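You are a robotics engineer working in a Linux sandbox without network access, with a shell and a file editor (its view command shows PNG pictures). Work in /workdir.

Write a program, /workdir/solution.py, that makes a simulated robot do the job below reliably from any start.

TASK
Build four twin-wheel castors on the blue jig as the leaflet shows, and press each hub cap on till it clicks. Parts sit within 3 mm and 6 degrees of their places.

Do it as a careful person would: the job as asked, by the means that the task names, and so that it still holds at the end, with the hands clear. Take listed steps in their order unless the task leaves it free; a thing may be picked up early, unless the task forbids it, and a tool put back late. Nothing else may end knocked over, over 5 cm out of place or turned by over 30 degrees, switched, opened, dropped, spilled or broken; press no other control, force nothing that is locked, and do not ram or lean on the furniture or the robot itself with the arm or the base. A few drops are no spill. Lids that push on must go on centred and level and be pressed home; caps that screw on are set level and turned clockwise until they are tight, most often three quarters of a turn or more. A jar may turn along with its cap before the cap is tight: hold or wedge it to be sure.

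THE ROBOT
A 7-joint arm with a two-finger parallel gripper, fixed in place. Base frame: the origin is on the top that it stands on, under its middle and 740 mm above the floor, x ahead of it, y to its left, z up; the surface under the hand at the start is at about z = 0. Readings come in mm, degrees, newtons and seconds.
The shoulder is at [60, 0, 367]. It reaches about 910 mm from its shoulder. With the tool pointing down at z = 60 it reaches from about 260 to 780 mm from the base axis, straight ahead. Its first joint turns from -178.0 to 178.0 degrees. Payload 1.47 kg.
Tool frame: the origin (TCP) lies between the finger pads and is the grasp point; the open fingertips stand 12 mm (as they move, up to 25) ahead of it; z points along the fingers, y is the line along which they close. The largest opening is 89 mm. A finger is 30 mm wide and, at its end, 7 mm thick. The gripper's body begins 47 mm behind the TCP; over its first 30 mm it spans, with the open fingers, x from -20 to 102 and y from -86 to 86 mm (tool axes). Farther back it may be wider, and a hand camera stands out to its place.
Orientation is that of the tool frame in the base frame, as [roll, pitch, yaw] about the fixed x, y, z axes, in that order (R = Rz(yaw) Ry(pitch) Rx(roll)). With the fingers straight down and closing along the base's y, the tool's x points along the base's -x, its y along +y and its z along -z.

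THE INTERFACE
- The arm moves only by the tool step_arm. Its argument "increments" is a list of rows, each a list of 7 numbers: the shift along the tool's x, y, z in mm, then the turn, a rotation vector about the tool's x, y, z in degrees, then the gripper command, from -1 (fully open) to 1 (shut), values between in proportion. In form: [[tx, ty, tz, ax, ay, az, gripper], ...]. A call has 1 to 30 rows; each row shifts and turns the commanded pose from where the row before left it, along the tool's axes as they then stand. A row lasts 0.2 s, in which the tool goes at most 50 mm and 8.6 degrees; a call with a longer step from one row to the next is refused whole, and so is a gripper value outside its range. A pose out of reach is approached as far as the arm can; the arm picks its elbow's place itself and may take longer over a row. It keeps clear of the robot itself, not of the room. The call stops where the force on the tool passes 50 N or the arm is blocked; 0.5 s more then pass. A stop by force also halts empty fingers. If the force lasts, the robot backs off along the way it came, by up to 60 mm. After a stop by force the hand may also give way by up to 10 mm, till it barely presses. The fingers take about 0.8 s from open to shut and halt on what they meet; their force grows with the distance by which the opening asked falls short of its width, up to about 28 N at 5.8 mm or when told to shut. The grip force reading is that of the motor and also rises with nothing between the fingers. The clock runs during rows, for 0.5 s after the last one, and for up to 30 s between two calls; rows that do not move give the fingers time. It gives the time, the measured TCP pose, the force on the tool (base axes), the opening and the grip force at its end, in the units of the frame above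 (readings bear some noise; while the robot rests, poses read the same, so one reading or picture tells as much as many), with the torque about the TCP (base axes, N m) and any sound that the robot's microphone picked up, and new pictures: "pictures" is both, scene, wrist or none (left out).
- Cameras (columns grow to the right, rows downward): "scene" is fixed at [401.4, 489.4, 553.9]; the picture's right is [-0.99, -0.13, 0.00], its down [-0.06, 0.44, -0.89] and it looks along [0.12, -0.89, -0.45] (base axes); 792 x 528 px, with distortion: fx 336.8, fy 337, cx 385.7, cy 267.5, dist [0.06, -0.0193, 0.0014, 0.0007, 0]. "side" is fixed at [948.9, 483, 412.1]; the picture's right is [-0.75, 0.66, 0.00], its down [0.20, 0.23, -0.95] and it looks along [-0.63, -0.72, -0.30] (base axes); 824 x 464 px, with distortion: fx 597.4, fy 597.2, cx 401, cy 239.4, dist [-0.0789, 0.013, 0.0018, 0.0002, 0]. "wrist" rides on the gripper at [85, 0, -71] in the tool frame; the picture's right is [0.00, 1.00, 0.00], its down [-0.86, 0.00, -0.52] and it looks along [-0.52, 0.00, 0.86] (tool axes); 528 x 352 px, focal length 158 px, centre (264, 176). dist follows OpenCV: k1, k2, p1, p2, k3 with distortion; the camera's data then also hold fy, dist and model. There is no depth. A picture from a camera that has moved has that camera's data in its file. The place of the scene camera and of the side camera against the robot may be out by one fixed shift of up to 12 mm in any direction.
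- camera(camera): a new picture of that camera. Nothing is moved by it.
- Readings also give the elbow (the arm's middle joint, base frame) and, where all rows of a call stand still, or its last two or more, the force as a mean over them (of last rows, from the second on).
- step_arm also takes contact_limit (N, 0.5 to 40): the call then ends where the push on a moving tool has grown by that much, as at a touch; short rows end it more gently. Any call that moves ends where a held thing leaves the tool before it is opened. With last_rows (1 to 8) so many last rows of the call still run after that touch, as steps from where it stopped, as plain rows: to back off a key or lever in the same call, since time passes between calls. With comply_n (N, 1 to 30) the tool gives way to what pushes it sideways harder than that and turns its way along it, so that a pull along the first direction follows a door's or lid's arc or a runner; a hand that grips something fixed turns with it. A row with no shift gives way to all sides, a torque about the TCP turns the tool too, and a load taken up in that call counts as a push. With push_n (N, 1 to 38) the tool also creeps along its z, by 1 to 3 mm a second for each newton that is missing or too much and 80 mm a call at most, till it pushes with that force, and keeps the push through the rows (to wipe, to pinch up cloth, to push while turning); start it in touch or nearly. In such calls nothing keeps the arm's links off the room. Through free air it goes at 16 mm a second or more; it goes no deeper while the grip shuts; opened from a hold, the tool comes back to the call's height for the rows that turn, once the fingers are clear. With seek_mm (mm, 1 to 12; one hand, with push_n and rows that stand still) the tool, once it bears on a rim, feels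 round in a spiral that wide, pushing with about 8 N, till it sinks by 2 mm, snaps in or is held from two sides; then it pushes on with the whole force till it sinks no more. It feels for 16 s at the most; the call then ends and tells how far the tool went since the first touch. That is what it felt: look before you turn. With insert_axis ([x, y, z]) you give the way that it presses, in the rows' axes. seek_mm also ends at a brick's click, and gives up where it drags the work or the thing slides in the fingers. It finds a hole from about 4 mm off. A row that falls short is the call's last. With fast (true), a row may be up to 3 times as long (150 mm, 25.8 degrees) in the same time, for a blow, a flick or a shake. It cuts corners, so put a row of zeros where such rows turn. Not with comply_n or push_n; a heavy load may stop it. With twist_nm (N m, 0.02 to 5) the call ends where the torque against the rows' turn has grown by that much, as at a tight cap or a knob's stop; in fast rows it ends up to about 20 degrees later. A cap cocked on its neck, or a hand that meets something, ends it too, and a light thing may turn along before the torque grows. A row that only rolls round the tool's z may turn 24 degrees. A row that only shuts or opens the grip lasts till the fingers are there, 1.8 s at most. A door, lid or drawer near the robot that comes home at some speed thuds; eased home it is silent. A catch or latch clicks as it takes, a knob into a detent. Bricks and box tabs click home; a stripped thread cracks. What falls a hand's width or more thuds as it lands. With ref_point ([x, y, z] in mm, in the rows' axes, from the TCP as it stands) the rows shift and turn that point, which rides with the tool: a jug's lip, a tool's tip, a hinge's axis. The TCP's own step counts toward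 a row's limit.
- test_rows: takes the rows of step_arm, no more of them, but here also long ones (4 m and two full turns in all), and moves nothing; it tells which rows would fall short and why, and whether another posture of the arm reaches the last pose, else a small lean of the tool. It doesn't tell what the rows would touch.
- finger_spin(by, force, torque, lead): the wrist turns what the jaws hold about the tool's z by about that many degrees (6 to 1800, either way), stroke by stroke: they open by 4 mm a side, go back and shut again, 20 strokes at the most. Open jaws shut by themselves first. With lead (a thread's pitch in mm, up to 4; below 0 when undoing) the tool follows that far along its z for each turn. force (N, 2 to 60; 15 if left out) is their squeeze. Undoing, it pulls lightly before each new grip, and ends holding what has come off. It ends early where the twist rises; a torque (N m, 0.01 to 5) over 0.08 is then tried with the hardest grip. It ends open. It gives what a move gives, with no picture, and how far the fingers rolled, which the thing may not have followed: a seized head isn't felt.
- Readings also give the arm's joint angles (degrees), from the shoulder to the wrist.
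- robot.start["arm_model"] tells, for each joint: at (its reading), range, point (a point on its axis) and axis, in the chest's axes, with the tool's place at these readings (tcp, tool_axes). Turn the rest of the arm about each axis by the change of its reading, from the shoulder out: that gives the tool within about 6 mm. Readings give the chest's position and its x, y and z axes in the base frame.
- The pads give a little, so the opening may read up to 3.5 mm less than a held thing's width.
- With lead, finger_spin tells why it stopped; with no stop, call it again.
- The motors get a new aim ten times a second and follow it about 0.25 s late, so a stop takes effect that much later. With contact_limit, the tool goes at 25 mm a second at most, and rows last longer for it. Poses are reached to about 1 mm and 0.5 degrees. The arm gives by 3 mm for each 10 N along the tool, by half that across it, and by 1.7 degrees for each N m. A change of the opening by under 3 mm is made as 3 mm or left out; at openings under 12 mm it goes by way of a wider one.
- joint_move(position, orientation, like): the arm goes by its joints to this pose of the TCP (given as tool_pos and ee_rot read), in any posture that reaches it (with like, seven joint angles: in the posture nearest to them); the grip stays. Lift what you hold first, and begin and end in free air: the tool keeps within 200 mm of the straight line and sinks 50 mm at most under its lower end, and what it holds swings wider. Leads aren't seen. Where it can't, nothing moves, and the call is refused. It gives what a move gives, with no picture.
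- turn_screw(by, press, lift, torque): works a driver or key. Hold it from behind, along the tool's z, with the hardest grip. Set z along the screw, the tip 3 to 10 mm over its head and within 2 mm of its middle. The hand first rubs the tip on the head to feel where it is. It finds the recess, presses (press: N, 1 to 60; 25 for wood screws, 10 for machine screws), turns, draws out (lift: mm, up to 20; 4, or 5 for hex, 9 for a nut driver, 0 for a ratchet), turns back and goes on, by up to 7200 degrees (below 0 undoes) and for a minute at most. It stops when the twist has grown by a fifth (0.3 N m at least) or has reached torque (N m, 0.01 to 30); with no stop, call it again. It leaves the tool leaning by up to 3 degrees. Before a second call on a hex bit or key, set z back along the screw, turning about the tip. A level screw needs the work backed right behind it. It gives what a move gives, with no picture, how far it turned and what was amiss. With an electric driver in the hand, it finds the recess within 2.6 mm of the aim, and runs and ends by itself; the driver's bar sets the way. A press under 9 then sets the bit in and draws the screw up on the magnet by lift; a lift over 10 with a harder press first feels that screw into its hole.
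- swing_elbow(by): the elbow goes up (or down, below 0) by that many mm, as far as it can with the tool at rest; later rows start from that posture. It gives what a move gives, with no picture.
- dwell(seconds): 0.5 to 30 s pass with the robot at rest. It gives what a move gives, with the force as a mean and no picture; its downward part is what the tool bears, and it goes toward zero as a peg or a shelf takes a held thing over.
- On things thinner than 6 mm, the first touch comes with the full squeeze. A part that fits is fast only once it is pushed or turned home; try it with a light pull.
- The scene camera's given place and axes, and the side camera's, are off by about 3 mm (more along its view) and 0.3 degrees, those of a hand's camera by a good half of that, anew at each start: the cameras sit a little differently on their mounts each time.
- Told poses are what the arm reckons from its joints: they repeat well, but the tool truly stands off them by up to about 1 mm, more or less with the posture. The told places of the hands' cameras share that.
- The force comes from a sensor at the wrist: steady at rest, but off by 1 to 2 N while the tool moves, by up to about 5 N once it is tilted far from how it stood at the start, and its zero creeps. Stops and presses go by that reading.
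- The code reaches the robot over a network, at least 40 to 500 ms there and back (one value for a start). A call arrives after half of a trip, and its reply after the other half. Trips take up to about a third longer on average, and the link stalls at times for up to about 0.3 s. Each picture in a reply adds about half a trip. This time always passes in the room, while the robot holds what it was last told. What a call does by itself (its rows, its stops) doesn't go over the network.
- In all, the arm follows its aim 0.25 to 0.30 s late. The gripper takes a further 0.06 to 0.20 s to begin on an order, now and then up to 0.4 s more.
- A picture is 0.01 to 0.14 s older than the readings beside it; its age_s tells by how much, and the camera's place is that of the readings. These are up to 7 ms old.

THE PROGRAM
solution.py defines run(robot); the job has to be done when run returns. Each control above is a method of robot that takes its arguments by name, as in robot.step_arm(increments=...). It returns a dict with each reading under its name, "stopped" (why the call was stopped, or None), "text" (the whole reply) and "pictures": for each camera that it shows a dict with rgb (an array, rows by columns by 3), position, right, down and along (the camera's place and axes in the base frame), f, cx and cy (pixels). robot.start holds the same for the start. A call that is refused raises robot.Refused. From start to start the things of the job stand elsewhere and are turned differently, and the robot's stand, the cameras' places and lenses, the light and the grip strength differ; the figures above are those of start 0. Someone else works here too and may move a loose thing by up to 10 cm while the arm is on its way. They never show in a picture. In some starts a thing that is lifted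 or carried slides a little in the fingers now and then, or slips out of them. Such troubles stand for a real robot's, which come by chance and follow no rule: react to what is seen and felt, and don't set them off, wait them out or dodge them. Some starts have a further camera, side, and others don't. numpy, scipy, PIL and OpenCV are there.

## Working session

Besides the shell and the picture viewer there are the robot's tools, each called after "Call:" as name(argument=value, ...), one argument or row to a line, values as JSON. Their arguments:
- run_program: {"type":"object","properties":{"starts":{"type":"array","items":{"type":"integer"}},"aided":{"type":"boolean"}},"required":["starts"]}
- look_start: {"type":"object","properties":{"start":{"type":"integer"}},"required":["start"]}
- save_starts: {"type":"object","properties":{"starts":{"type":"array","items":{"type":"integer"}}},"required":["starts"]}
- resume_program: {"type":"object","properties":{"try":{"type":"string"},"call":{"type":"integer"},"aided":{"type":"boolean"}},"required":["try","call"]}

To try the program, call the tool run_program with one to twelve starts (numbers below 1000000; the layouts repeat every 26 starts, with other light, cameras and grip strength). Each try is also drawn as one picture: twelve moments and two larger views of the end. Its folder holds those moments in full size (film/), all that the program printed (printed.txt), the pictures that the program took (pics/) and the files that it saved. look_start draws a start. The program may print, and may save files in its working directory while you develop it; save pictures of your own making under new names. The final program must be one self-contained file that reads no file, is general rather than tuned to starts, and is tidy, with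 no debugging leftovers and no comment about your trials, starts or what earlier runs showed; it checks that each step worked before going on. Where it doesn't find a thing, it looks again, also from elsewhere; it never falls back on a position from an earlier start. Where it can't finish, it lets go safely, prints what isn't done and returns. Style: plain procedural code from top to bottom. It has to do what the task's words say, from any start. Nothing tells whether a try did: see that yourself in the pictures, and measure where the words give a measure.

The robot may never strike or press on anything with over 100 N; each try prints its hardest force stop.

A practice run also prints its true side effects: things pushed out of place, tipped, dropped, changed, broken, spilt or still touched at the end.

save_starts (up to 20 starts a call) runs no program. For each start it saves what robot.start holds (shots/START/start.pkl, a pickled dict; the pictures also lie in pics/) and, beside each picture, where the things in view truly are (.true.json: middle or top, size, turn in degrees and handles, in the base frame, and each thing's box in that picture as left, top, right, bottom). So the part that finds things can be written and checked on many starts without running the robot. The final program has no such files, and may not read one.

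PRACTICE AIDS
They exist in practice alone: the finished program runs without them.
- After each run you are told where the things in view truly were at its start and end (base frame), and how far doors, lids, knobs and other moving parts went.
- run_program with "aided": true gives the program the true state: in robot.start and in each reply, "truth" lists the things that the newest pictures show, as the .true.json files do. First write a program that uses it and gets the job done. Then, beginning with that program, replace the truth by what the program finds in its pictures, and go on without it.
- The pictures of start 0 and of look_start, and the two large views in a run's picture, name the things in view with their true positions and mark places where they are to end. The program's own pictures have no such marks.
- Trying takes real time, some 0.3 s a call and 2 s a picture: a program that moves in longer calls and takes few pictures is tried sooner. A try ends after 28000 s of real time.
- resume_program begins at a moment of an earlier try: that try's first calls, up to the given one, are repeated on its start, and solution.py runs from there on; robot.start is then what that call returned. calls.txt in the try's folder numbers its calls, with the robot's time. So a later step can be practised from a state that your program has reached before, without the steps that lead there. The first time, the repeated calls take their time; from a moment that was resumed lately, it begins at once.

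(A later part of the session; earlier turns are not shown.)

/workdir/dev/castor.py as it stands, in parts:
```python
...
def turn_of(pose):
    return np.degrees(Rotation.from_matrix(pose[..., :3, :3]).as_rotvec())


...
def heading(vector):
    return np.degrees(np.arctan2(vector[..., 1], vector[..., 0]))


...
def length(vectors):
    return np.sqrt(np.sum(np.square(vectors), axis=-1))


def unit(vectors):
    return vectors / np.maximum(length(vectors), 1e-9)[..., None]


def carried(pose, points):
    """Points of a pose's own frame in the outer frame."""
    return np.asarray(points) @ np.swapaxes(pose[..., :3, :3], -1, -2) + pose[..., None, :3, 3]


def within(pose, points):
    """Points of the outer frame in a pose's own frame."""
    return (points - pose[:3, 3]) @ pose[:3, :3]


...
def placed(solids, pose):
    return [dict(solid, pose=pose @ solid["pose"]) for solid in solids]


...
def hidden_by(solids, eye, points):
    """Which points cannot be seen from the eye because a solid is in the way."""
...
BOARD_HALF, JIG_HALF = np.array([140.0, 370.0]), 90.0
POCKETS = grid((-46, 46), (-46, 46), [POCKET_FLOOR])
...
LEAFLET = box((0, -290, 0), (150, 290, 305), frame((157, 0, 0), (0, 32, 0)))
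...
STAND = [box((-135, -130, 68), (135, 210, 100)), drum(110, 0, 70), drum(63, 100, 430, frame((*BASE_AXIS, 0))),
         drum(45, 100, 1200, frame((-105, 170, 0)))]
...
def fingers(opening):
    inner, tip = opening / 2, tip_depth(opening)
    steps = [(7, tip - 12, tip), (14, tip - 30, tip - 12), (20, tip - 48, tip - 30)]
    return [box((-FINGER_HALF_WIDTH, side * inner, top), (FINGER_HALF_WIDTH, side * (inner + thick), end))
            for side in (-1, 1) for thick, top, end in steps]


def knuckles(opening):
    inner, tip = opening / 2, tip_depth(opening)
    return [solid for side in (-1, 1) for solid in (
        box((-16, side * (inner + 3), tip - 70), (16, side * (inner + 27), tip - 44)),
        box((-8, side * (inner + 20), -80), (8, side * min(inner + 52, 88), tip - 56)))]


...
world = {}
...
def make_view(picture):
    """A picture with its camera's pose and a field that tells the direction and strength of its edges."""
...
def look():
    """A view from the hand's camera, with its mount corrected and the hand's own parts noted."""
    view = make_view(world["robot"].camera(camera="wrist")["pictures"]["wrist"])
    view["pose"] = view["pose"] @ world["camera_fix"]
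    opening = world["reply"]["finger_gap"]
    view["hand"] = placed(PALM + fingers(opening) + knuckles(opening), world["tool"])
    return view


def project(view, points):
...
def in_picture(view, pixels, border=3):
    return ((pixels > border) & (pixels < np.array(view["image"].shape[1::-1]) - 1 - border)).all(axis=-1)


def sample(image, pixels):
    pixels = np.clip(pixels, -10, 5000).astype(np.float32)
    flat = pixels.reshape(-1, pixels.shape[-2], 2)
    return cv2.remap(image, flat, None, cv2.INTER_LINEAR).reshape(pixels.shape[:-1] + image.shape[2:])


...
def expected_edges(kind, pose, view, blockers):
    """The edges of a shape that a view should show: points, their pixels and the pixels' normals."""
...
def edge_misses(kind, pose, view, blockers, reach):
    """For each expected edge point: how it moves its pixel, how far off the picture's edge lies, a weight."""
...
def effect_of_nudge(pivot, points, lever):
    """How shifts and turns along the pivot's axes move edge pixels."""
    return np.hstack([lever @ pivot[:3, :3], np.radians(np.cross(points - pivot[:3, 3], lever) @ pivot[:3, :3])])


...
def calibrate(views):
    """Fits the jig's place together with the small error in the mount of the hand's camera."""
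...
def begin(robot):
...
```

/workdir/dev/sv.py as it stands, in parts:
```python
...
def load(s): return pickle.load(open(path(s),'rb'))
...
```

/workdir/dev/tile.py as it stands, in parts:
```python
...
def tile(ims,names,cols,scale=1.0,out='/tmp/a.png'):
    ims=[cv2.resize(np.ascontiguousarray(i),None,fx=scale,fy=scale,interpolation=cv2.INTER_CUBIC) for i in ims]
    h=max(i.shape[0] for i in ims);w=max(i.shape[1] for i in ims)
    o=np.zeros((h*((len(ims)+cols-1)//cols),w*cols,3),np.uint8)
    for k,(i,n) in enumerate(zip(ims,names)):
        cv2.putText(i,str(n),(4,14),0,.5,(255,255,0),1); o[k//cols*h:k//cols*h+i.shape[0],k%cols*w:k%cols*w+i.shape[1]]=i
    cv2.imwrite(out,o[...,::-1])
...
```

Call:
run_program(
  starts=[14,15,16,17,18,19,20,21,22,23,24,25],
)

```text
start 14: the program ran to its end; ended at 36 s after 24 calls; force stops 0; side effects: none; picture: runs/012_start14/film.png
truly, at the start (base frame, mm): axle pin middle [723.0, -163.0, 39.0], turned 25.0 degrees; orange wheel middle [580.0, -143.0, 17.0], turned -32.0 degrees; orange wheel middle [575.0, -265.0, 17.0], turned 180.0 degrees; castor body middle [574.0, -362.0, 18.0], turned -180.0 degrees; axle pin middle [95.0, -185.0, 39.0], turned 180.0 degrees; orange wheel middle [265.0, -185.0, 17.0], turned 180.0 degrees; orange wheel middle [265.0, -265.0, 17.0], turned 180.0 degrees; castor body middle [271.0, -360.0, 18.0], turned 148.0 degrees; axle pin middle [718.0, -261.0, 39.0], turned 22.0 degrees; orange wheel middle [657.0, -185.0, 17.0], turned 180.0 degrees; orange wheel middle [650.0, -291.0, 17.0], turned -94.0 degrees; castor body middle [659.0, -401.0, 18.0], turned 86.0 degrees; axle pin middle [91.0, -270.0, 39.0], turned 22.0 degrees; orange wheel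 middle [183.0, -185.0, 17.0], turned 180.0 degrees; orange wheel middle [183.0, -265.0, 17.0], turned 180.0 degrees; castor body middle [176.0, -362.0, 18.0], turned -180.0 degrees
truly, at the end (base frame, mm): axle pin middle [723.0, -163.0, 39.0], turned 25.0 degrees; orange wheel middle [580.0, -143.0, 17.0], turned -32.0 degrees; orange wheel middle [575.0, -265.0, 17.0], turned 180.0 degrees; castor body middle [574.0, -362.0, 18.0], turned -180.0 degrees; axle pin middle [95.0, -185.0, 39.0], turned 180.0 degrees; orange wheel middle [265.0, -185.0, 17.0], turned 180.0 degrees; orange wheel middle [265.0, -265.0, 17.0], turned 180.0 degrees; castor body middle [271.0, -360.0, 18.0], turned 148.0 degrees; axle pin middle [718.0, -261.0, 39.0], turned 22.0 degrees; orange wheel middle [657.0, -185.0, 17.0], turned 180.0 degrees; orange wheel middle [650.0, -291.0, 17.0], turned -94.0 degrees; castor body middle [659.0, -401.0, 18.0], turned 86.0 degrees; axle pin middle [91.0, -270.0, 39.0], turned 22.0 degrees; orange wheel middle [183.0, -185.0, 17.0], turned 180.0 degrees; orange wheel middle [183.0, -265.0, 17.0], turned 180.0 degrees; castor body middle [176.0, -362.0, 18.0], turned -180.0 degrees
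bench [ 419.5 -279.8] -90.06 fix [ 0.52  1.08 -4.82] [0.02 0.02 0.01] match [0.81]
8 views; time 35.6 cpu 1.7

start 15: the program ran to its end; ended at 34 s after 24 calls; force stops 0; side effects: none; picture: runs/012_start15/film.png
truly, at the start (base frame, mm): axle pin middle [273.0, 389.0, 39.0], turned -175.0 degrees; orange wheel middle [94.0, 331.0, 8.0], turned -21.0 degrees; orange wheel middle [272.0, 310.0, 17.0], turned -178.0 degrees; castor body middle [348.0, 327.0, 18.0], turned 160.0 degrees; axle pin middle [185.0, -155.0, 39.0], turned -90.0 degrees; orange wheel middle [170.0, 22.0, 17.0], turned 18.0 degrees; orange wheel middle [265.0, 15.0, 17.0], turned -90.0 degrees; castor body middle [362.0, 14.0, 18.0], turned -90.0 degrees; axle pin middle [363.0, 590.0, 8.0], turned -179.0 degrees; orange wheel middle [185.0, 407.0, 17.0], turned -90.0 degrees; orange wheel middle [120.0, 494.0, 12.0], turned 48.0 degrees; castor body middle [362.0, 412.0, 18.0], turned -90.0 degrees; axle pin middle [245.0, -155.0, 39.0], turned -90.0 degrees; orange wheel middle [185.0, -67.0, 17.0], turned -90.0 degrees; orange wheel middle [265.0, -67.0, 17.0], turned -90.0 degrees; castor body middle [381.0, -71.0, 18.0], turned 66.0 degrees
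truly, at the end (base frame, mm): axle pin middle [273.0, 389.0, 39.0], turned -175.0 degrees; orange wheel middle [94.0, 331.0, 8.0], turned -21.0 degrees; orange wheel middle [272.0, 310.0, 17.0], turned -178.0 degrees; castor body middle [348.0, 327.0, 18.0], turned 160.0 degrees; axle pin middle [185.0, -155.0, 39.0], turned -90.0 degrees; orange wheel middle [170.0, 22.0, 17.0], turned 18.0 degrees; orange wheel middle [265.0, 15.0, 17.0], turned -90.0 degrees; castor body middle [362.0, 14.0, 18.0], turned -90.0 degrees; axle pin middle [363.0, 590.0, 8.0], turned -179.0 degrees; orange wheel middle [185.0, 407.0, 17.0], turned -90.0 degrees; orange wheel middle [120.0, 494.0, 12.0], turned 48.0 degrees; castor body middle [362.0, 412.0, 18.0], turned -90.0 degrees; axle pin middle [245.0, -155.0, 39.0], turned -90.0 degrees; orange wheel middle [185.0, -67.0, 17.0], turned -90.0 degrees; orange wheel middle [265.0, -67.0, 17.0], turned -90.0 degrees; castor body middle [381.0, -71.0, 18.0], turned 66.0 degrees
bench [280.3 169.9] -0.29 fix [ 1.4  -0.71 -3.97] [0.09 0.06 0.02] match [0.82]
8 views; time 34.1 cpu 1.6

start 16: the program ran to its end; ended at 35 s after 24 calls; force stops 0; side effects: none; picture: runs/012_start16/film.png
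truly, at the start (base frame, mm): axle pin middle [707.0, -316.0, 39.0], turned 75.0 degrees; orange wheel middle [513.0, -10.0, 8.0], turned 20.0 degrees; orange wheel middle [525.0, -265.0, 17.0], turned 180.0 degrees; castor body middle [524.0, -362.0, 18.0], turned -180.0 degrees; axle pin middle [45.0, -185.0, 39.0], turned 180.0 degrees; orange wheel middle [268.0, -125.0, 13.0], turned 47.0 degrees; orange wheel middle [215.0, -265.0, 17.0], turned 180.0 degrees; castor body middle [220.0, -363.0, 18.0], turned 124.0 degrees; axle pin middle [605.0, -210.0, 39.0], turned -39.0 degrees; orange wheel middle [731.0, -125.0, 13.0], turned -59.0 degrees; orange wheel middle [670.0, -231.0, 17.0], turned -102.0 degrees; castor body middle [612.0, -362.0, 18.0], turned -180.0 degrees; axle pin middle [45.0, -245.0, 39.0], turned 180.0 degrees; orange wheel middle [133.0, -185.0, 17.0], turned 180.0 degrees; orange wheel middle [133.0, -265.0, 17.0], turned 180.0 degrees; castor body middle [126.0, -362.0, 18.0], turned -180.0 degrees
truly, at the end (base frame, mm): axle pin middle [707.0, -316.0, 39.0], turned 75.0 degrees; orange wheel middle [513.0, -10.0, 8.0], turned 20.0 degrees; orange wheel middle [525.0, -265.0, 17.0], turned 180.0 degrees; castor body middle [524.0, -362.0, 18.0], turned -180.0 degrees; axle pin middle [45.0, -185.0, 39.0], turned 180.0 degrees; orange wheel middle [268.0, -125.0, 13.0], turned 47.0 degrees; orange wheel middle [215.0, -265.0, 17.0], turned 180.0 degrees; castor body middle [220.0, -363.0, 18.0], turned 124.0 degrees; axle pin middle [605.0, -210.0, 39.0], turned -39.0 degrees; orange wheel middle [731.0, -125.0, 13.0], turned -59.0 degrees; orange wheel middle [670.0, -231.0, 17.0], turned -102.0 degrees; castor body middle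 [612.0, -362.0, 18.0], turned -180.0 degrees; axle pin middle [45.0, -245.0, 39.0], turned 180.0 degrees; orange wheel middle [133.0, -185.0, 17.0], turned 180.0 degrees; orange wheel middle [133.0, -265.0, 17.0], turned 180.0 degrees; castor body middle [126.0, -362.0, 18.0], turned -180.0 degrees
bench [ 369.9 -281.6] -89.91 fix [ 0.4   1.14 -4.16] [0.   0.02 0.01] match [0.77]
8 views; time 34.7 cpu 1.7

start 17: the program ran to its end; ended at 44 s after 24 calls; force stops 0; side effects: none; picture: runs/012_start17/film.png
truly, at the start (base frame, mm): axle pin middle [122.0, 332.0, 30.0], turned 144.0 degrees; orange wheel middle [163.0, 116.0, 17.0], turned 69.0 degrees; orange wheel middle [265.0, 125.0, 17.0], turned -90.0 degrees; castor body middle [362.0, 124.0, 18.0], turned -90.0 degrees; axle pin middle [185.0, -355.0, 39.0], turned -90.0 degrees; orange wheel middle [130.0, -169.0, 14.0], turned 82.0 degrees; orange wheel middle [238.0, -163.0, 17.0], turned 88.0 degrees; castor body middle [358.0, -185.0, 18.0], turned 164.0 degrees; axle pin middle [170.0, 336.0, 39.0], turned 147.0 degrees; orange wheel middle [156.0, 231.0, 17.0], turned 30.0 degrees; orange wheel middle [283.0, 202.0, 17.0], turned -84.0 degrees; castor body middle [377.0, 227.0, 18.0], turned 171.0 degrees; axle pin middle [286.0, -395.0, 39.0], turned 177.0 degrees; orange wheel middle [185.0, -267.0, 17.0], turned -90.0 degrees; orange wheel middle [265.0, -267.0, 17.0], turned -90.0 degrees; castor body middle [362.0, -274.0, 18.0], turned -90.0 degrees
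truly, at the end (base frame, mm): axle pin middle [122.0, 332.0, 30.0], turned 144.0 degrees; orange wheel middle [163.0, 116.0, 17.0], turned 69.0 degrees; orange wheel middle [265.0, 125.0, 17.0], turned -90.0 degrees; castor body middle [362.0, 124.0, 18.0], turned -90.0 degrees; axle pin middle [185.0, -355.0, 39.0], turned -90.0 degrees; orange wheel middle [130.0, -169.0, 14.0], turned 82.0 degrees; orange wheel middle [238.0, -163.0, 17.0], turned 88.0 degrees; castor body middle [358.0, -185.0, 18.0], turned 164.0 degrees; axle pin middle [170.0, 336.0, 39.0], turned 147.0 degrees; orange wheel middle [156.0, 231.0, 17.0], turned 30.0 degrees; orange wheel middle [283.0, 202.0, 17.0], turned -84.0 degrees; castor body middle [377.0, 227.0, 18.0], turned 171.0 degrees; axle pin middle [286.0, -395.0, 39.0], turned 177.0 degrees; orange wheel middle [185.0, -267.0, 17.0], turned -90.0 degrees; orange wheel middle [265.0, -267.0, 17.0], turned -90.0 degrees; castor body middle [362.0, -274.0, 18.0], turned -90.0 degrees
bench [279.2 -29.4] 0.02 fix [ 0.83  1.27 -4.49] [-0.01  0.04  0.01] match [0.8]
8 views; time 43.7 cpu 1.7

start 18: the program ran to its end; ended at 32 s after 24 calls; force stops 0; side effects: none; picture: runs/012_start18/film.png
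truly, at the start (base frame, mm): axle pin middle [386.0, 88.0, 8.0], turned 176.0 degrees; orange wheel middle [132.0, -162.0, 15.0], turned -165.0 degrees; orange wheel middle [265.0, -175.0, 17.0], turned -90.0 degrees; castor body middle [362.0, -176.0, 18.0], turned -90.0 degrees; axle pin middle [185.0, -655.0, 39.0], turned -90.0 degrees; orange wheel middle [153.0, -435.0, 17.0], turned -4.0 degrees; orange wheel middle [265.0, -485.0, 17.0], turned -90.0 degrees; castor body middle [368.0, -484.0, 18.0], turned 140.0 degrees; axle pin middle [334.0, 97.0, 8.0], turned -160.0 degrees; orange wheel middle [159.0, -65.0, 17.0], turned -143.0 degrees; orange wheel middle [264.0, -21.0, 17.0], turned 98.0 degrees; castor body middle [362.0, -88.0, 18.0], turned -90.0 degrees; axle pin middle [245.0, -655.0, 39.0], turned -90.0 degrees; orange wheel middle [185.0, -567.0, 17.0], turned -90.0 degrees; orange wheel middle [265.0, -567.0, 17.0], turned -90.0 degrees; castor body middle [362.0, -574.0, 18.0], turned -90.0 degrees
truly, at the end (base frame, mm): axle pin middle [386.0, 88.0, 8.0], turned 176.0 degrees; orange wheel middle [132.0, -162.0, 15.0], turned -165.0 degrees; orange wheel middle [265.0, -175.0, 17.0], turned -90.0 degrees; castor body middle [362.0, -176.0, 18.0], turned -90.0 degrees; axle pin middle [185.0, -655.0, 39.0], turned -90.0 degrees; orange wheel middle [153.0, -435.0, 17.0], turned -4.0 degrees; orange wheel middle [265.0, -485.0, 17.0], turned -90.0 degrees; castor body middle [368.0, -484.0, 18.0], turned 140.0 degrees; axle pin middle [334.0, 97.0, 8.0], turned -160.0 degrees; orange wheel middle [159.0, -65.0, 17.0], turned -143.0 degrees; orange wheel middle [264.0, -21.0, 17.0], turned 98.0 degrees; castor body middle [362.0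, -88.0, 18.0], turned -90.0 degrees; axle pin middle [245.0, -655.0, 39.0], turned -90.0 degrees; orange wheel middle [185.0, -567.0, 17.0], turned -90.0 degrees; orange wheel middle [265.0, -567.0, 17.0], turned -90.0 degrees; castor body middle [362.0, -574.0, 18.0], turned -90.0 degrees
bench [ 281.3 -329.3] 0.19 fix [-1.2   1.16 -4.92] [ 0.02 -0.06 -0.02] match [0.83]
8 views; time 31.7 cpu 1.6

start 19: the program ran to its end; ended at 36 s after 24 calls; force stops 0; side effects: none; picture: runs/012_start19/film.png
truly, at the start (base frame, mm): axle pin middle [143.0, 594.0, 8.0], turned -17.0 degrees; orange wheel middle [185.0, 325.0, 17.0], turned -90.0 degrees; orange wheel middle [265.0, 325.0, 17.0], turned -90.0 degrees; castor body middle [362.0, 324.0, 18.0], turned -90.0 degrees; axle pin middle [185.0, -155.0, 39.0], turned -90.0 degrees; orange wheel middle [185.0, 15.0, 17.0], turned -90.0 degrees; orange wheel middle [265.0, 15.0, 17.0], turned -90.0 degrees; castor body middle [362.0, 14.0, 18.0], turned -90.0 degrees; axle pin middle [282.0, 460.0, 39.0], turned 91.0 degrees; orange wheel middle [185.0, 407.0, 17.0], turned -90.0 degrees; orange wheel middle [260.0, 394.0, 17.0], turned -171.0 degrees; castor body middle [362.0, 412.0, 18.0], turned -90.0 degrees; axle pin middle [245.0, -155.0, 39.0], turned -90.0 degrees; orange wheel middle [185.0, -67.0, 17.0], turned -90.0 degrees; orange wheel middle [265.0, -67.0, 17.0], turned -90.0 degrees; castor body middle [367.0, -66.0, 18.0], turned 175.0 degrees
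truly, at the end (base frame, mm): axle pin middle [143.0, 594.0, 8.0], turned -17.0 degrees; orange wheel middle [185.0, 325.0, 17.0], turned -90.0 degrees; orange wheel middle [265.0, 325.0, 17.0], turned -90.0 degrees; castor body middle [362.0, 324.0, 18.0], turned -90.0 degrees; axle pin middle [185.0, -155.0, 39.0], turned -90.0 degrees; orange wheel middle [185.0, 15.0, 17.0], turned -90.0 degrees; orange wheel middle [265.0, 15.0, 17.0], turned -90.0 degrees; castor body middle [362.0, 14.0, 18.0], turned -90.0 degrees; axle pin middle [282.0, 460.0, 39.0], turned 91.0 degrees; orange wheel middle [185.0, 407.0, 17.0], turned -90.0 degrees; orange wheel middle [260.0, 394.0, 17.0], turned -171.0 degrees; castor body middle [362.0, 412.0, 18.0], turned -90.0 degrees; axle pin middle [245.0, -155.0, 39.0], turned -90.0 degrees; orange wheel middle [185.0, -67.0, 17.0], turned -90.0 degrees; orange wheel middle [265.0, -67.0, 17.0], turned -90.0 degrees; castor body middle [367.0, -66.0, 18.0], turned 175.0 degrees
bench [280.  169.3] -0.21 fix [ 0.58  2.07 -4.98] [-0.02  0.02  0.  ] match [0.8]
8 views; time 35.5 cpu 1.7

start 20: the program ran to its end; ended at 34 s after 24 calls; force stops 0; side effects: none; picture: runs/012_start20/film.png
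truly, at the start (base frame, mm): axle pin middle [695.0, -185.0, 39.0], turned 180.0 degrees; orange wheel middle [570.0, -78.0, 8.0], turned 133.0 degrees; orange wheel middle [525.0, -265.0, 17.0], turned 180.0 degrees; castor body middle [505.0, -380.0, 18.0], turned 163.0 degrees; axle pin middle [45.0, -185.0, 39.0], turned 180.0 degrees; orange wheel middle [265.0, -130.0, 14.0], turned -115.0 degrees; orange wheel middle [215.0, -265.0, 17.0], turned 180.0 degrees; castor body middle [215.0, -373.0, 18.0], turned -176.0 degrees; axle pin middle [694.0, -299.0, 39.0], turned 79.0 degrees; orange wheel middle [661.0, -120.0, 12.0], turned 74.0 degrees; orange wheel middle [607.0, -265.0, 17.0], turned 180.0 degrees; castor body middle [723.0, -239.0, 18.0], turned 86.0 degrees; axle pin middle [-47.0, -308.0, 8.0], turned 106.0 degrees; orange wheel middle [133.0, -185.0, 17.0], turned 180.0 degrees; orange wheel middle [133.0, -265.0, 17.0], turned 180.0 degrees; castor body middle [126.0, -362.0, 18.0], turned -180.0 degrees
truly, at the end (base frame, mm): axle pin middle [695.0, -185.0, 39.0], turned 180.0 degrees; orange wheel middle [570.0, -78.0, 8.0], turned 133.0 degrees; orange wheel middle [525.0, -265.0, 17.0], turned 180.0 degrees; castor body middle [505.0, -380.0, 18.0], turned 163.0 degrees; axle pin middle [45.0, -185.0, 39.0], turned 180.0 degrees; orange wheel middle [265.0, -130.0, 14.0], turned -115.0 degrees; orange wheel middle [215.0, -265.0, 17.0], turned 180.0 degrees; castor body middle [215.0, -373.0, 18.0], turned -176.0 degrees; axle pin middle [694.0, -299.0, 39.0], turned 79.0 degrees; orange wheel middle [661.0, -120.0, 12.0], turned 74.0 degrees; orange wheel middle [607.0, -265.0, 17.0], turned 180.0 degrees; castor body middle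 [723.0, -239.0, 18.0], turned 86.0 degrees; axle pin middle [-47.0, -308.0, 8.0], turned 106.0 degrees; orange wheel middle [133.0, -185.0, 17.0], turned 180.0 degrees; orange wheel middle [133.0, -265.0, 17.0], turned 180.0 degrees; castor body middle [126.0, -362.0, 18.0], turned -180.0 degrees
bench [ 369.8 -280.8] -89.99 fix [-0.08  0.51 -3.93] [0.03 0.   0.  ] match [0.82]
8 views; time 33.7 cpu 1.7

start 21: the program ran to its end; ended at 36 s after 24 calls; force stops 0; side effects: none; picture: runs/012_start21/film.png
truly, at the start (base frame, mm): axle pin middle [183.0, 472.0, 39.0], turned -15.0 degrees; orange wheel middle [120.0, 322.0, 13.0], turned 102.0 degrees; orange wheel middle [265.0, 325.0, 17.0], turned -90.0 degrees; castor body middle [362.0, 324.0, 18.0], turned -90.0 degrees; axle pin middle [185.0, -155.0, 39.0], turned -90.0 degrees; orange wheel middle [185.0, 15.0, 17.0], turned -90.0 degrees; orange wheel middle [249.0, 17.0, 17.0], turned 91.0 degrees; castor body middle [379.0, 41.0, 18.0], turned 85.0 degrees; axle pin middle [378.0, 588.0, 8.0], turned -179.0 degrees; orange wheel middle [276.0, 550.0, 14.0], turned 89.0 degrees; orange wheel middle [265.0, 407.0, 17.0], turned -90.0 degrees; castor body middle [362.0, 412.0, 18.0], turned -90.0 degrees; axle pin middle [302.0, -244.0, 8.0], turned -8.0 degrees; orange wheel middle [185.0, -67.0, 17.0], turned -90.0 degrees; orange wheel middle [265.0, -67.0, 17.0], turned -90.0 degrees; castor body middle [381.0, -45.0, 18.0], turned -43.0 degrees
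truly, at the end (base frame, mm): axle pin middle [183.0, 472.0, 39.0], turned -15.0 degrees; orange wheel middle [120.0, 322.0, 13.0], turned 102.0 degrees; orange wheel middle [265.0, 325.0, 17.0], turned -90.0 degrees; castor body middle [362.0, 324.0, 18.0], turned -90.0 degrees; axle pin middle [185.0, -155.0, 39.0], turned -90.0 degrees; orange wheel middle [185.0, 15.0, 17.0], turned -90.0 degrees; orange wheel middle [249.0, 17.0, 17.0], turned 91.0 degrees; castor body middle [379.0, 41.0, 18.0], turned 85.0 degrees; axle pin middle [378.0, 588.0, 8.0], turned -179.0 degrees; orange wheel middle [276.0, 550.0, 14.0], turned 89.0 degrees; orange wheel middle [265.0, 407.0, 17.0], turned -90.0 degrees; castor body middle [362.0, 412.0, 18.0], turned -90.0 degrees; axle pin middle [302.0, -244.0, 8.0], turned -8.0 degrees; orange wheel middle [185.0, -67.0, 17.0], turned -90.0 degrees; orange wheel middle [265.0, -67.0, 17.0], turned -90.0 degrees; castor body middle [381.0, -45.0, 18.0], turned -43.0 degrees
bench [279.3 170.4] 0.07 fix [-0.47  1.31 -2.35] [-0.03 -0.03 -0.01] match [0.81]
8 views; time 36.1 cpu 1.7

start 22: the program ran to its end; ended at 39 s after 24 calls; force stops 0; side effects: none; picture: runs/012_start22/film.png
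truly, at the start (base frame, mm): axle pin middle [148.0, 521.0, 39.0], turned -47.0 degrees; orange wheel middle [131.0, 364.0, 14.0], turned -98.0 degrees; orange wheel middle [265.0, 325.0, 17.0], turned -90.0 degrees; castor body middle [345.0, 305.0, 18.0], turned 86.0 degrees; axle pin middle [185.0, -155.0, 39.0], turned -90.0 degrees; orange wheel middle [185.0, 15.0, 17.0], turned -90.0 degrees; orange wheel middle [265.0, 15.0, 17.0], turned -90.0 degrees; castor body middle [362.0, 14.0, 18.0], turned -90.0 degrees; axle pin middle [265.0, 469.0, 39.0], turned -75.0 degrees; orange wheel middle [167.0, 451.0, 17.0], turned -32.0 degrees; orange wheel middle [265.0, 407.0, 17.0], turned -90.0 degrees; castor body middle [353.0, 444.0, 18.0], turned -92.0 degrees; axle pin middle [286.0, -121.0, 39.0], turned -176.0 degrees; orange wheel middle [185.0, -67.0, 17.0], turned -90.0 degrees; orange wheel middle [265.0, -67.0, 17.0], turned -90.0 degrees; castor body middle [362.0, -74.0, 18.0], turned -90.0 degrees
truly, at the end (base frame, mm): axle pin middle [148.0, 521.0, 39.0], turned -47.0 degrees; orange wheel middle [131.0, 364.0, 14.0], turned -98.0 degrees; orange wheel middle [265.0, 325.0, 17.0], turned -90.0 degrees; castor body middle [345.0, 305.0, 18.0], turned 86.0 degrees; axle pin middle [185.0, -155.0, 39.0], turned -90.0 degrees; orange wheel middle [185.0, 15.0, 17.0], turned -90.0 degrees; orange wheel middle [265.0, 15.0, 17.0], turned -90.0 degrees; castor body middle [362.0, 14.0, 18.0], turned -90.0 degrees; axle pin middle [265.0, 469.0, 39.0], turned -75.0 degrees; orange wheel middle [167.0, 451.0, 17.0], turned -32.0 degrees; orange wheel middle [265.0, 407.0, 17.0], turned -90.0 degrees; castor body middle [353.0, 444.0, 18.0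], turned -92.0 degrees; axle pin middle [286.0, -121.0, 39.0], turned -176.0 degrees; orange wheel middle [185.0, -67.0, 17.0], turned -90.0 degrees; orange wheel middle [265.0, -67.0, 17.0], turned -90.0 degrees; castor body middle [362.0, -74.0, 18.0], turned -90.0 degrees
bench [278.8 168.6] 0.07 fix [-0.14  0.17 -3.17] [ 0.04 -0.   -0.  ] match [0.82]
8 views; time 38.8 cpu 1.7

start 23: the program ran to its end; ended at 39 s after 24 calls; force stops 0; side effects: none; picture: runs/012_start23/film.png
truly, at the start (base frame, mm): axle pin middle [762.0, 344.0, 8.0], turned -35.0 degrees; orange wheel middle [491.0, 378.0, 8.0], turned -111.0 degrees; orange wheel middle [571.0, 175.0, 17.0], turned 134.0 degrees; castor body middle [627.0, 115.0, 18.0], turned -135.0 degrees; axle pin middle [183.0, -243.0, 8.0], turned -40.0 degrees; orange wheel middle [272.0, 73.0, 17.0], turned 170.0 degrees; orange wheel middle [339.0, -35.0, 17.0], turned -135.0 degrees; castor body middle [407.0, -105.0, 18.0], turned -135.0 degrees; axle pin middle [642.0, 307.0, 39.0], turned -150.0 degrees; orange wheel middle [614.0, 382.0, 17.0], turned -89.0 degrees; orange wheel middle [617.0, 242.0, 17.0], turned -135.0 degrees; castor body middle [689.0, 177.0, 18.0], turned -135.0 degrees; axle pin middle [205.0, -141.0, 39.0], turned -135.0 degrees; orange wheel middle [225.0, -37.0, 17.0], turned -135.0 degrees; orange wheel middle [281.0, -93.0, 17.0], turned -135.0 degrees; castor body middle [342.0, -167.0, 18.0], turned -2.0 degrees
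truly, at the end (base frame, mm): axle pin middle [762.0, 344.0, 8.0], turned -35.0 degrees; orange wheel middle [491.0, 378.0, 8.0], turned -111.0 degrees; orange wheel middle [571.0, 175.0, 17.0], turned 134.0 degrees; castor body middle [627.0, 115.0, 18.0], turned -135.0 degrees; axle pin middle [183.0, -243.0, 8.0], turned -40.0 degrees; orange wheel middle [272.0, 73.0, 17.0], turned 170.0 degrees; orange wheel middle [339.0, -35.0, 17.0], turned -135.0 degrees; castor body middle [407.0, -105.0, 18.0], turned -135.0 degrees; axle pin middle [642.0, 307.0, 39.0], turned -150.0 degrees; orange wheel middle [614.0, 382.0, 17.0], turned -89.0 degrees; orange wheel middle [617.0, 242.0, 17.0], turned -135.0 degrees; castor body middle [689.0, 177.0, 18.0], turned -135.0 degrees; axle pin middle [205.0, -141.0, 39.0], turned -135.0 degrees; orange wheel middle [225.0, -37.0, 17.0], turned -135.0 degrees; orange wheel middle [281.0, -93.0, 17.0], turned -135.0 degrees; castor body middle [342.0, -167.0, 18.0], turned -2.0 degrees
bench [458.3  63.2] -44.94 fix [ 0.04  0.65 -1.99] [ 0. -0.  0.] match [0.77]
8 views; time 38.4 cpu 1.7

start 24: the program ran to its end; ended at 38 s after 24 calls; force stops 0; side effects: none; picture: runs/012_start24/film.png
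truly, at the start (base frame, mm): axle pin middle [203.0, 443.0, 39.0], turned -53.0 degrees; orange wheel middle [157.0, 365.0, 17.0], turned 106.0 degrees; orange wheel middle [334.0, 502.0, 17.0], turned 157.0 degrees; castor body middle [362.0, 324.0, 18.0], turned -90.0 degrees; axle pin middle [185.0, -155.0, 39.0], turned -90.0 degrees; orange wheel middle [198.0, 21.0, 17.0], turned -2.0 degrees; orange wheel middle [265.0, 15.0, 17.0], turned -90.0 degrees; castor body middle [387.0, 21.0, 18.0], turned -151.0 degrees; axle pin middle [211.0, 583.0, 8.0], turned -163.0 degrees; orange wheel middle [142.0, 441.0, 17.0], turned -101.0 degrees; orange wheel middle [135.0, 538.0, 15.0], turned -117.0 degrees; castor body middle [384.0, 408.0, 18.0], turned 45.0 degrees; axle pin middle [245.0, -155.0, 39.0], turned -90.0 degrees; orange wheel middle [185.0, -67.0, 17.0], turned -90.0 degrees; orange wheel middle [265.0, -67.0, 17.0], turned -90.0 degrees; castor body middle [362.0, -74.0, 18.0], turned -90.0 degrees
truly, at the end (base frame, mm): axle pin middle [203.0, 443.0, 39.0], turned -53.0 degrees; orange wheel middle [157.0, 365.0, 17.0], turned 106.0 degrees; orange wheel middle [334.0, 502.0, 17.0], turned 157.0 degrees; castor body middle [362.0, 324.0, 18.0], turned -90.0 degrees; axle pin middle [185.0, -155.0, 39.0], turned -90.0 degrees; orange wheel middle [198.0, 21.0, 17.0], turned -2.0 degrees; orange wheel middle [265.0, 15.0, 17.0], turned -90.0 degrees; castor body middle [387.0, 21.0, 18.0], turned -151.0 degrees; axle pin middle [211.0, 583.0, 8.0], turned -163.0 degrees; orange wheel middle [142.0, 441.0, 17.0], turned -101.0 degrees; orange wheel middle [135.0, 538.0, 15.0], turned -117.0 degrees; castor body middle [384.0, 408.0,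 18.0], turned 45.0 degrees; axle pin middle [245.0, -155.0, 39.0], turned -90.0 degrees; orange wheel middle [185.0, -67.0, 17.0], turned -90.0 degrees; orange wheel middle [265.0, -67.0, 17.0], turned -90.0 degrees; castor body middle [362.0, -74.0, 18.0], turned -90.0 degrees
bench [279.9 170.5] 0.09 fix [ 1.02  0.72 -3.88] [0.02 0.04 0.01] match [0.78]
8 views; time 37.7 cpu 1.7

start 25: the program ran to its end; ended at 37 s after 24 calls; force stops 0; side effects: none; picture: runs/012_start25/film.png
truly, at the start (base frame, mm): axle pin middle [164.0, 466.0, 39.0], turned 101.0 degrees; orange wheel middle [170.0, 322.0, 17.0], turned 56.0 degrees; orange wheel middle [265.0, 325.0, 17.0], turned -90.0 degrees; castor body middle [362.0, 324.0, 18.0], turned -90.0 degrees; axle pin middle [185.0, -155.0, 39.0], turned -90.0 degrees; orange wheel middle [185.0, 15.0, 17.0], turned -90.0 degrees; orange wheel middle [265.0, 15.0, 17.0], turned -90.0 degrees; castor body middle [350.0, 34.0, 18.0], turned 94.0 degrees; axle pin middle [328.0, 586.0, 8.0], turned -8.0 degrees; orange wheel middle [280.0, 448.0, 17.0], turned 50.0 degrees; orange wheel middle [266.0, 549.0, 14.0], turned 3.0 degrees; castor body middle [395.0, 453.0, 18.0], turned 176.0 degrees; axle pin middle [245.0, -155.0, 39.0], turned -90.0 degrees; orange wheel middle [185.0, -67.0, 17.0], turned -90.0 degrees; orange wheel middle [265.0, -67.0, 17.0], turned -90.0 degrees; castor body middle [362.0, -74.0, 18.0], turned -90.0 degrees
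truly, at the end (base frame, mm): axle pin middle [164.0, 466.0, 39.0], turned 101.0 degrees; orange wheel middle [170.0, 322.0, 17.0], turned 56.0 degrees; orange wheel middle [265.0, 325.0, 17.0], turned -90.0 degrees; castor body middle [362.0, 324.0, 18.0], turned -90.0 degrees; axle pin middle [185.0, -155.0, 39.0], turned -90.0 degrees; orange wheel middle [185.0, 15.0, 17.0], turned -90.0 degrees; orange wheel middle [265.0, 15.0, 17.0], turned -90.0 degrees; castor body middle [350.0, 34.0, 18.0], turned 94.0 degrees; axle pin middle [328.0, 586.0, 8.0], turned -8.0 degrees; orange wheel middle [280.0, 448.0, 17.0], turned 50.0 degrees; orange wheel middle [266.0, 549.0, 14.0], turned 3.0 degrees; castor body middle [395.0, 453.0, 18.0], turned 176.0 degrees; axle pin middle [245.0, -155.0, 39.0], turned -90.0 degrees; orange wheel middle [185.0, -67.0, 17.0], turned -90.0 degrees; orange wheel middle [265.0, -67.0, 17.0], turned -90.0 degrees; castor body middle [362.0, -74.0, 18.0], turned -90.0 degrees
bench [280.2 170.7] -0.11 fix [ 0.14  0.77 -3.5 ] [0.02 0.   0.  ] match [0.8]
8 views; time 37.1 cpu 1.7
```

```bash
cd /workdir/dev; cat > data.py <<'EOF'
import numpy as np, sv, geo
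import castor as C
class R: pass
def setup(s,fix=True):
    d=sv.load(s); r=R(); r.start=d['start']; C.begin(r)
    C.world['bench']=d['bench']; views=[]
    for x in d['raw']:
        v=C.make_view(x['pic']); v['hand']=C.placed(C.PALM+C.fingers(x['gap'])+C.knuckles(x['gap']),x['tool']); v['tool']=x['tool']; views.append(v)
    if fix: C.calibrate(views)
    return views
EOF
cat > fit_jig.py <<'EOF'
from castor import *
import castor as C, data
G=8
Nn=np.zeros((G,G)); Pp=np.zeros(G); fixes=[]
for s in range(26):
    views=data.setup(s); bench=world['bench']
    n=np.zeros((12+G,12+G)); p=np.zeros(12+G)
    st=1/np.square([20,20,1e-4,1e-4,1e-4,5,1.2,1.2,2,.15,.15,.15])
    ch=np.r_[np.zeros(6),world['camera_fix'][:3,3],turn_of(world['camera_fix'])]
    n[:12,:12]+=np.diag(st); p[:12]-=st*ch; rs=[]
    for v in views:
        pts,lever,miss,w=edge_misses('jig',bench,v,STAND+placed([LEAFLET],bench),1.5)
        if not len(pts): continue
        _,px,nrm=expected_edges('jig',bench,v,STAND+placed([LEAFLET],bench))
        loc=within(bench,pts); L=lever@bench[:3,:3]
        rim=np.abs(loc[:,:2]).max(1)>80
        out=np.sign(loc)*(np.abs(loc)>JIG_HALF-.01); out[:,2]=0
        pc=np.sign(loc)*(1,1,0); rad=unit((loc-pc*abs(POCKETS[0,0]))*(1,1,0))
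        g=np.c_[rim*(L*out).sum(1),~rim*(L*pc).sum(1),~rim*(L*rad).sum(1),L[:,2],nrm,((px-v['centre'])*nrm).sum(1)/100,~rim*L[:,2]]
        e=np.hstack([effect_of_nudge(bench,pts,lever),-effect_of_nudge(v['pose'],pts,lever),g])
        n+=(e.T*w)@e; p+=(e.T*w)@miss; rs+=list(miss[w>.3])
    A=np.linalg.solve(n[:12,:12],n[:12,12:]); Nn+=n[12:,12:]-n[12:,:12]@A; Pp+=p[12:]-A.T@p[:12]
    fixes.append(ch[6:])
    print(s,bench[:2,3].round(1),heading(bench[:3,0]).round(2),ch[6:].round(2),np.std(rs).round(2))
print(np.mean(fixes,0).round(2),np.std(fixes,0).round(2))
for keep in ([0,1,2,3,4,5,6,7],[0,1,2,3,4,5],[0,1,2,4,5]):
    N=Nn[np.ix_(keep,keep)]
    print(dict(zip(np.array(['half','space','prad','top','cx','cy','f%','pz'])[keep].tolist(),np.linalg.solve(N,Pp[keep]).round(2).tolist())),np.sqrt(np.diag(np.linalg.inv(N))).round(2))
EOF
python fit_jig.py
```

```text
0 [ 370.7 -279.9] -89.92 [-0.41  0.03  0.93 -0.    0.03 -0.04] 0.35
1 [458.8  63.2] -45.07 [-1.59  0.43 -1.05  0.18  0.09 -0.01] 0.34
2 [ 371.2 -279.8] -89.94 [ 0.06  0.45 -4.73  0.03 -0.15 -0.01] 0.36
3 [280.4 169.6] -0.0 [ 0.15  1.36 -1.39 -0.02  0.04  0.09] 0.37
4 [279.8 170.3] -0.07 [ 0.64  1.36  0.57  0.03  0.03 -0.06] 0.38
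5 [279.7 169.9] 0.05 [-0.62  0.22 -0.81  0.04  0.1   0.01] 0.35
6 [279.5 -29. ] -0.04 [ 0.51  1.47 -4.12 -0.06  0.06 -0.06] 0.37
7 [319.3 -78.3] -45.14 [ 0.29  2.16  0.03 -0.04  0.03 -0.1 ] 0.39
8 [ 368.7 -279.6] -89.99 [ 0.41  0.45 -1.68  0.05 -0.01  0.1 ] 0.37
9 [ 279.7 -129. ] -0.22 [ 1.23  0.57 -2.71  0.09  0.17 -0.03] 0.37
10 [459.2  63.7] -44.71 [-0.39  0.46 -2.28  0.09  0.01  0.12] 0.34
11 [461.3  64.3] -45.03 [-0.1   1.7  -4.81  0.   -0.12 -0.  ] 0.34
12 [279.9 170.5] 0.13 [-0.3   0.9  -1.66  0.05  0.13 -0.05] 0.35
13 [ 279.5 -330.4] -0.16 [ 1.19  0.78 -2.35  0.01  0.09 -0.05] 0.36
14 [ 419.5 -279.6] -90.0 [ 0.11  0.96 -2.13  0.06  0.12  0.02] 0.35
15 [280.2 169.5] 0.07 [ 1.43 -0.61 -1.76  0.17  0.19 -0.19] 0.39
16 [ 369.6 -281.2] -89.9 [ 0.25  0.68 -1.27  0.05  0.05  0.16] 0.38
17 [279.1 -29.7] 0.13 [ 1.04  1.17 -2.82 -0.01  0.09  0.  ] 0.38
18 [ 281.5 -329.9] -0.07 [-1.11  0.28 -2.61  0.05  0.    0.06] 0.38
19 [280.1 169. ] 0.02 [ 0.93  1.39 -2.17 -0.12  0.08 -0.1 ] 0.31
20 [ 369.7 -280.5] -89.95 [-0.4   0.4  -1.34  0.12  0.03  0.07] 0.37
21 [279.2 170.1] 0.11 [-0.7   1.15  0.04  0.09  0.1  -0.  ] 0.37
22 [279.3 168.5] 0.09 [-0.24 -0.36 -0.56  0.1   0.07  0.07] 0.36
23 [458.   63.2] -44.81 [-0.79  0.21  1.06  0.09  0.15  0.15] 0.37
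24 [279.9 170.2] 0.17 [ 0.88  0.41 -1.81  0.08  0.13  0.05] 0.38
25 [279.9 170.5] 0.11 [ 0.    0.59 -0.75  0.06  0.12 -0.06] 0.38
[ 0.1   0.72 -1.62  0.05  0.06  0.01] [0.74 0.62 1.5  0.07 0.08 0.08]
{'half': -0.39, 'space': 0.06, 'prad': 0.05, 'top': -1.06, 'cx': -0.12, 'cy': -0.5, 'f%': -0.03, 'pz': 1.3} [0.02 0.02 0.02 0.25 0.1  0.12 0.13 0.05]
{'half': -0.47, 'space': 0.14, 'prad': 0.13, 'top': -0.53, 'cx': -0.16, 'cy': -0.33} [0.02 0.02 0.01 0.22 0.1  0.11]
{'half': -0.46, 'space': 0.14, 'prad': 0.13, 'cx': -0.16, 'cy': -0.38} [0.02 0.02 0.01 0.1  0.1 ]
```

```bash
cd /workdir/dev; cat > mosaic.py <<'EOF'
from castor import *
import data, tile, sys
def mosaic(views,z=14,step=1.5):
    u=np.arange(200,-330,-step); v=np.arange(480,-480,-step)
    V,U=np.meshgrid(v,u); P=carried(world['bench'],np.dstack([U,V,np.full_like(U,z)]))
    best=np.full(U.shape,1e9); out=np.zeros(U.shape+(3,),np.float32)
    for w in views:
        px=project(w,P); eye=w['pose'][:3,3]; d=eye-P
        ok=in_picture(w,px)
        sub=P[::4,::4]; h=hidden_by(w['hand']+STAND,eye,sub.reshape(-1,3)).reshape(sub.shape[:2]).astype(np.uint8)
        h=cv2.resize(cv2.dilate(h,np.ones((3,3))),U.shape[::-1],interpolation=0)>0
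        cost=np.where(ok&~h,length(d)**2/d[...,2]*length(d)/d[...,2],1e9)
        m=cost<best; out[m]=sample(w['image'],px)[m]; best=np.minimum(best,cost)
    return out.clip(0,255).astype(np.uint8)
if __name__=='__main__':
    ss=list(map(int,sys.argv[1:]))
    tile.tile([mosaic(data.setup(s),step=1.8) for s in ss],ss,3)
EOF
python mosaic.py 1 2 4 5 6 7 8 9 10 11 12 13
```

```text
(no output)
```

View /tmp/a.png

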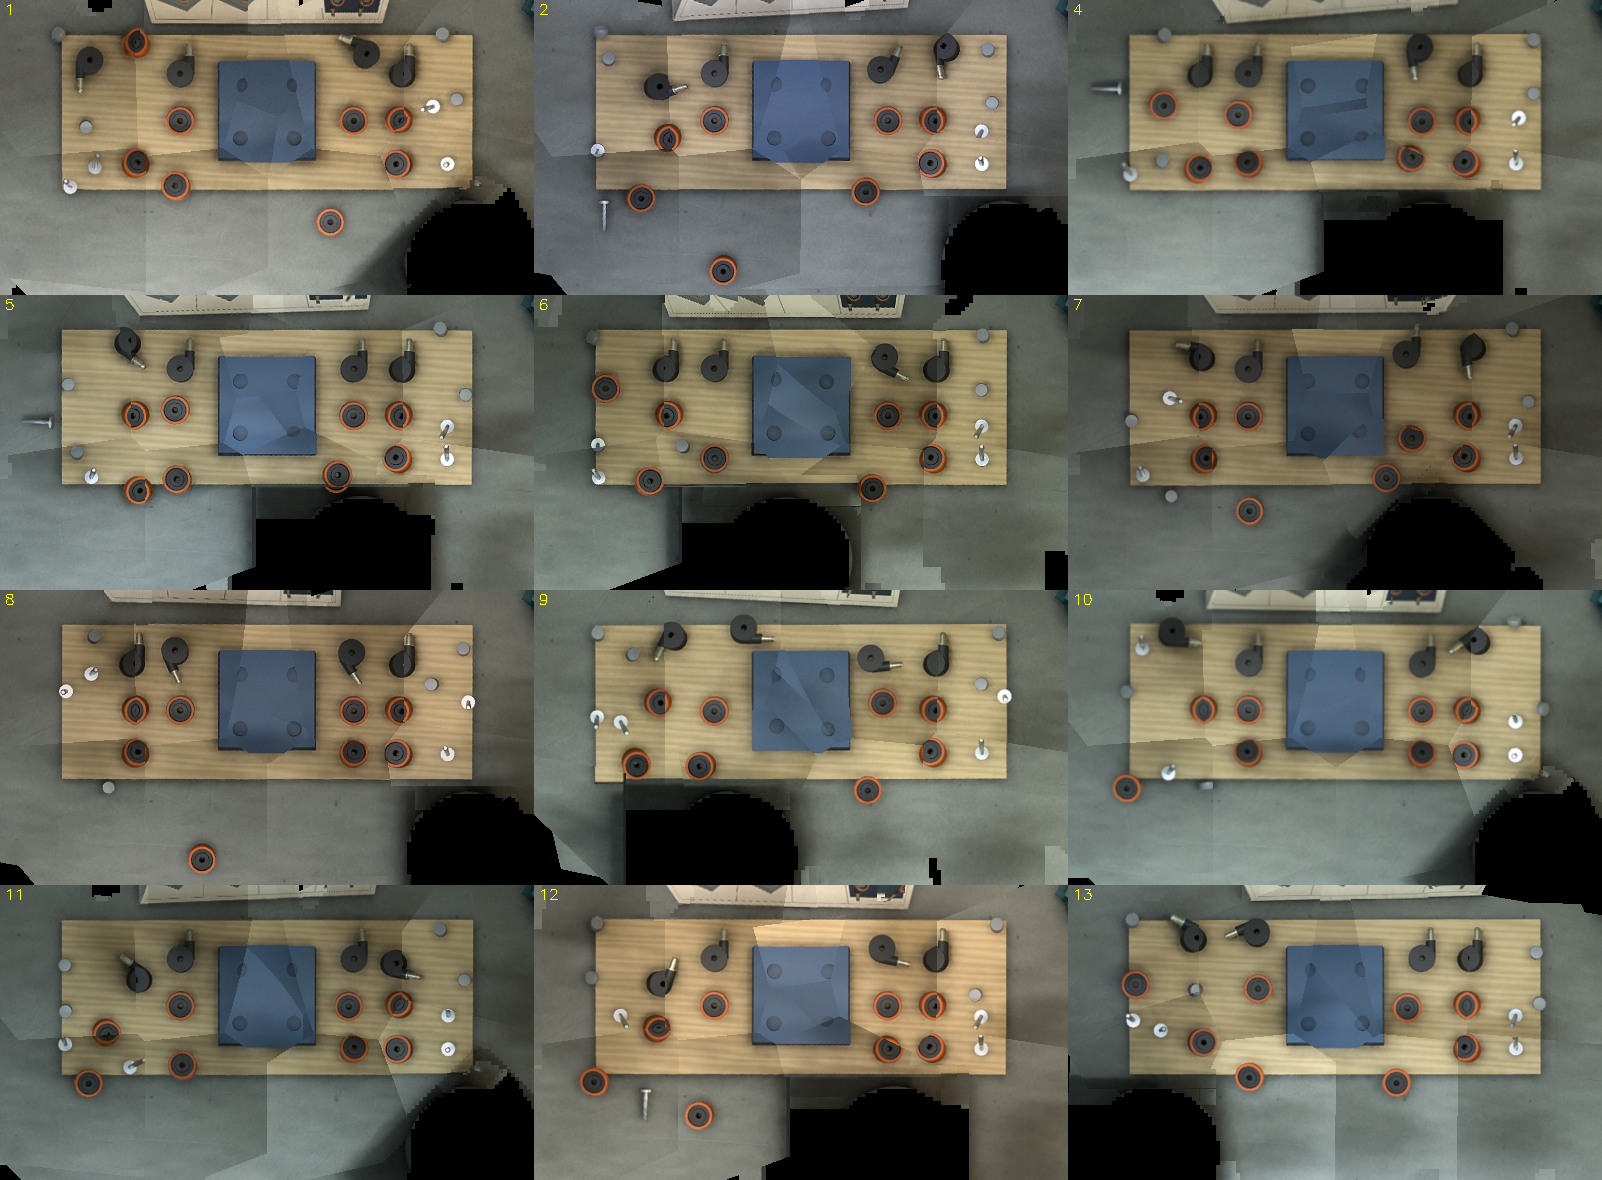

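```bash
cd /workdir/dev; python mosaic.py 0 3 14 15 16 17 18 19 20 21 22 23 24 25
```

```text
(no output)
```

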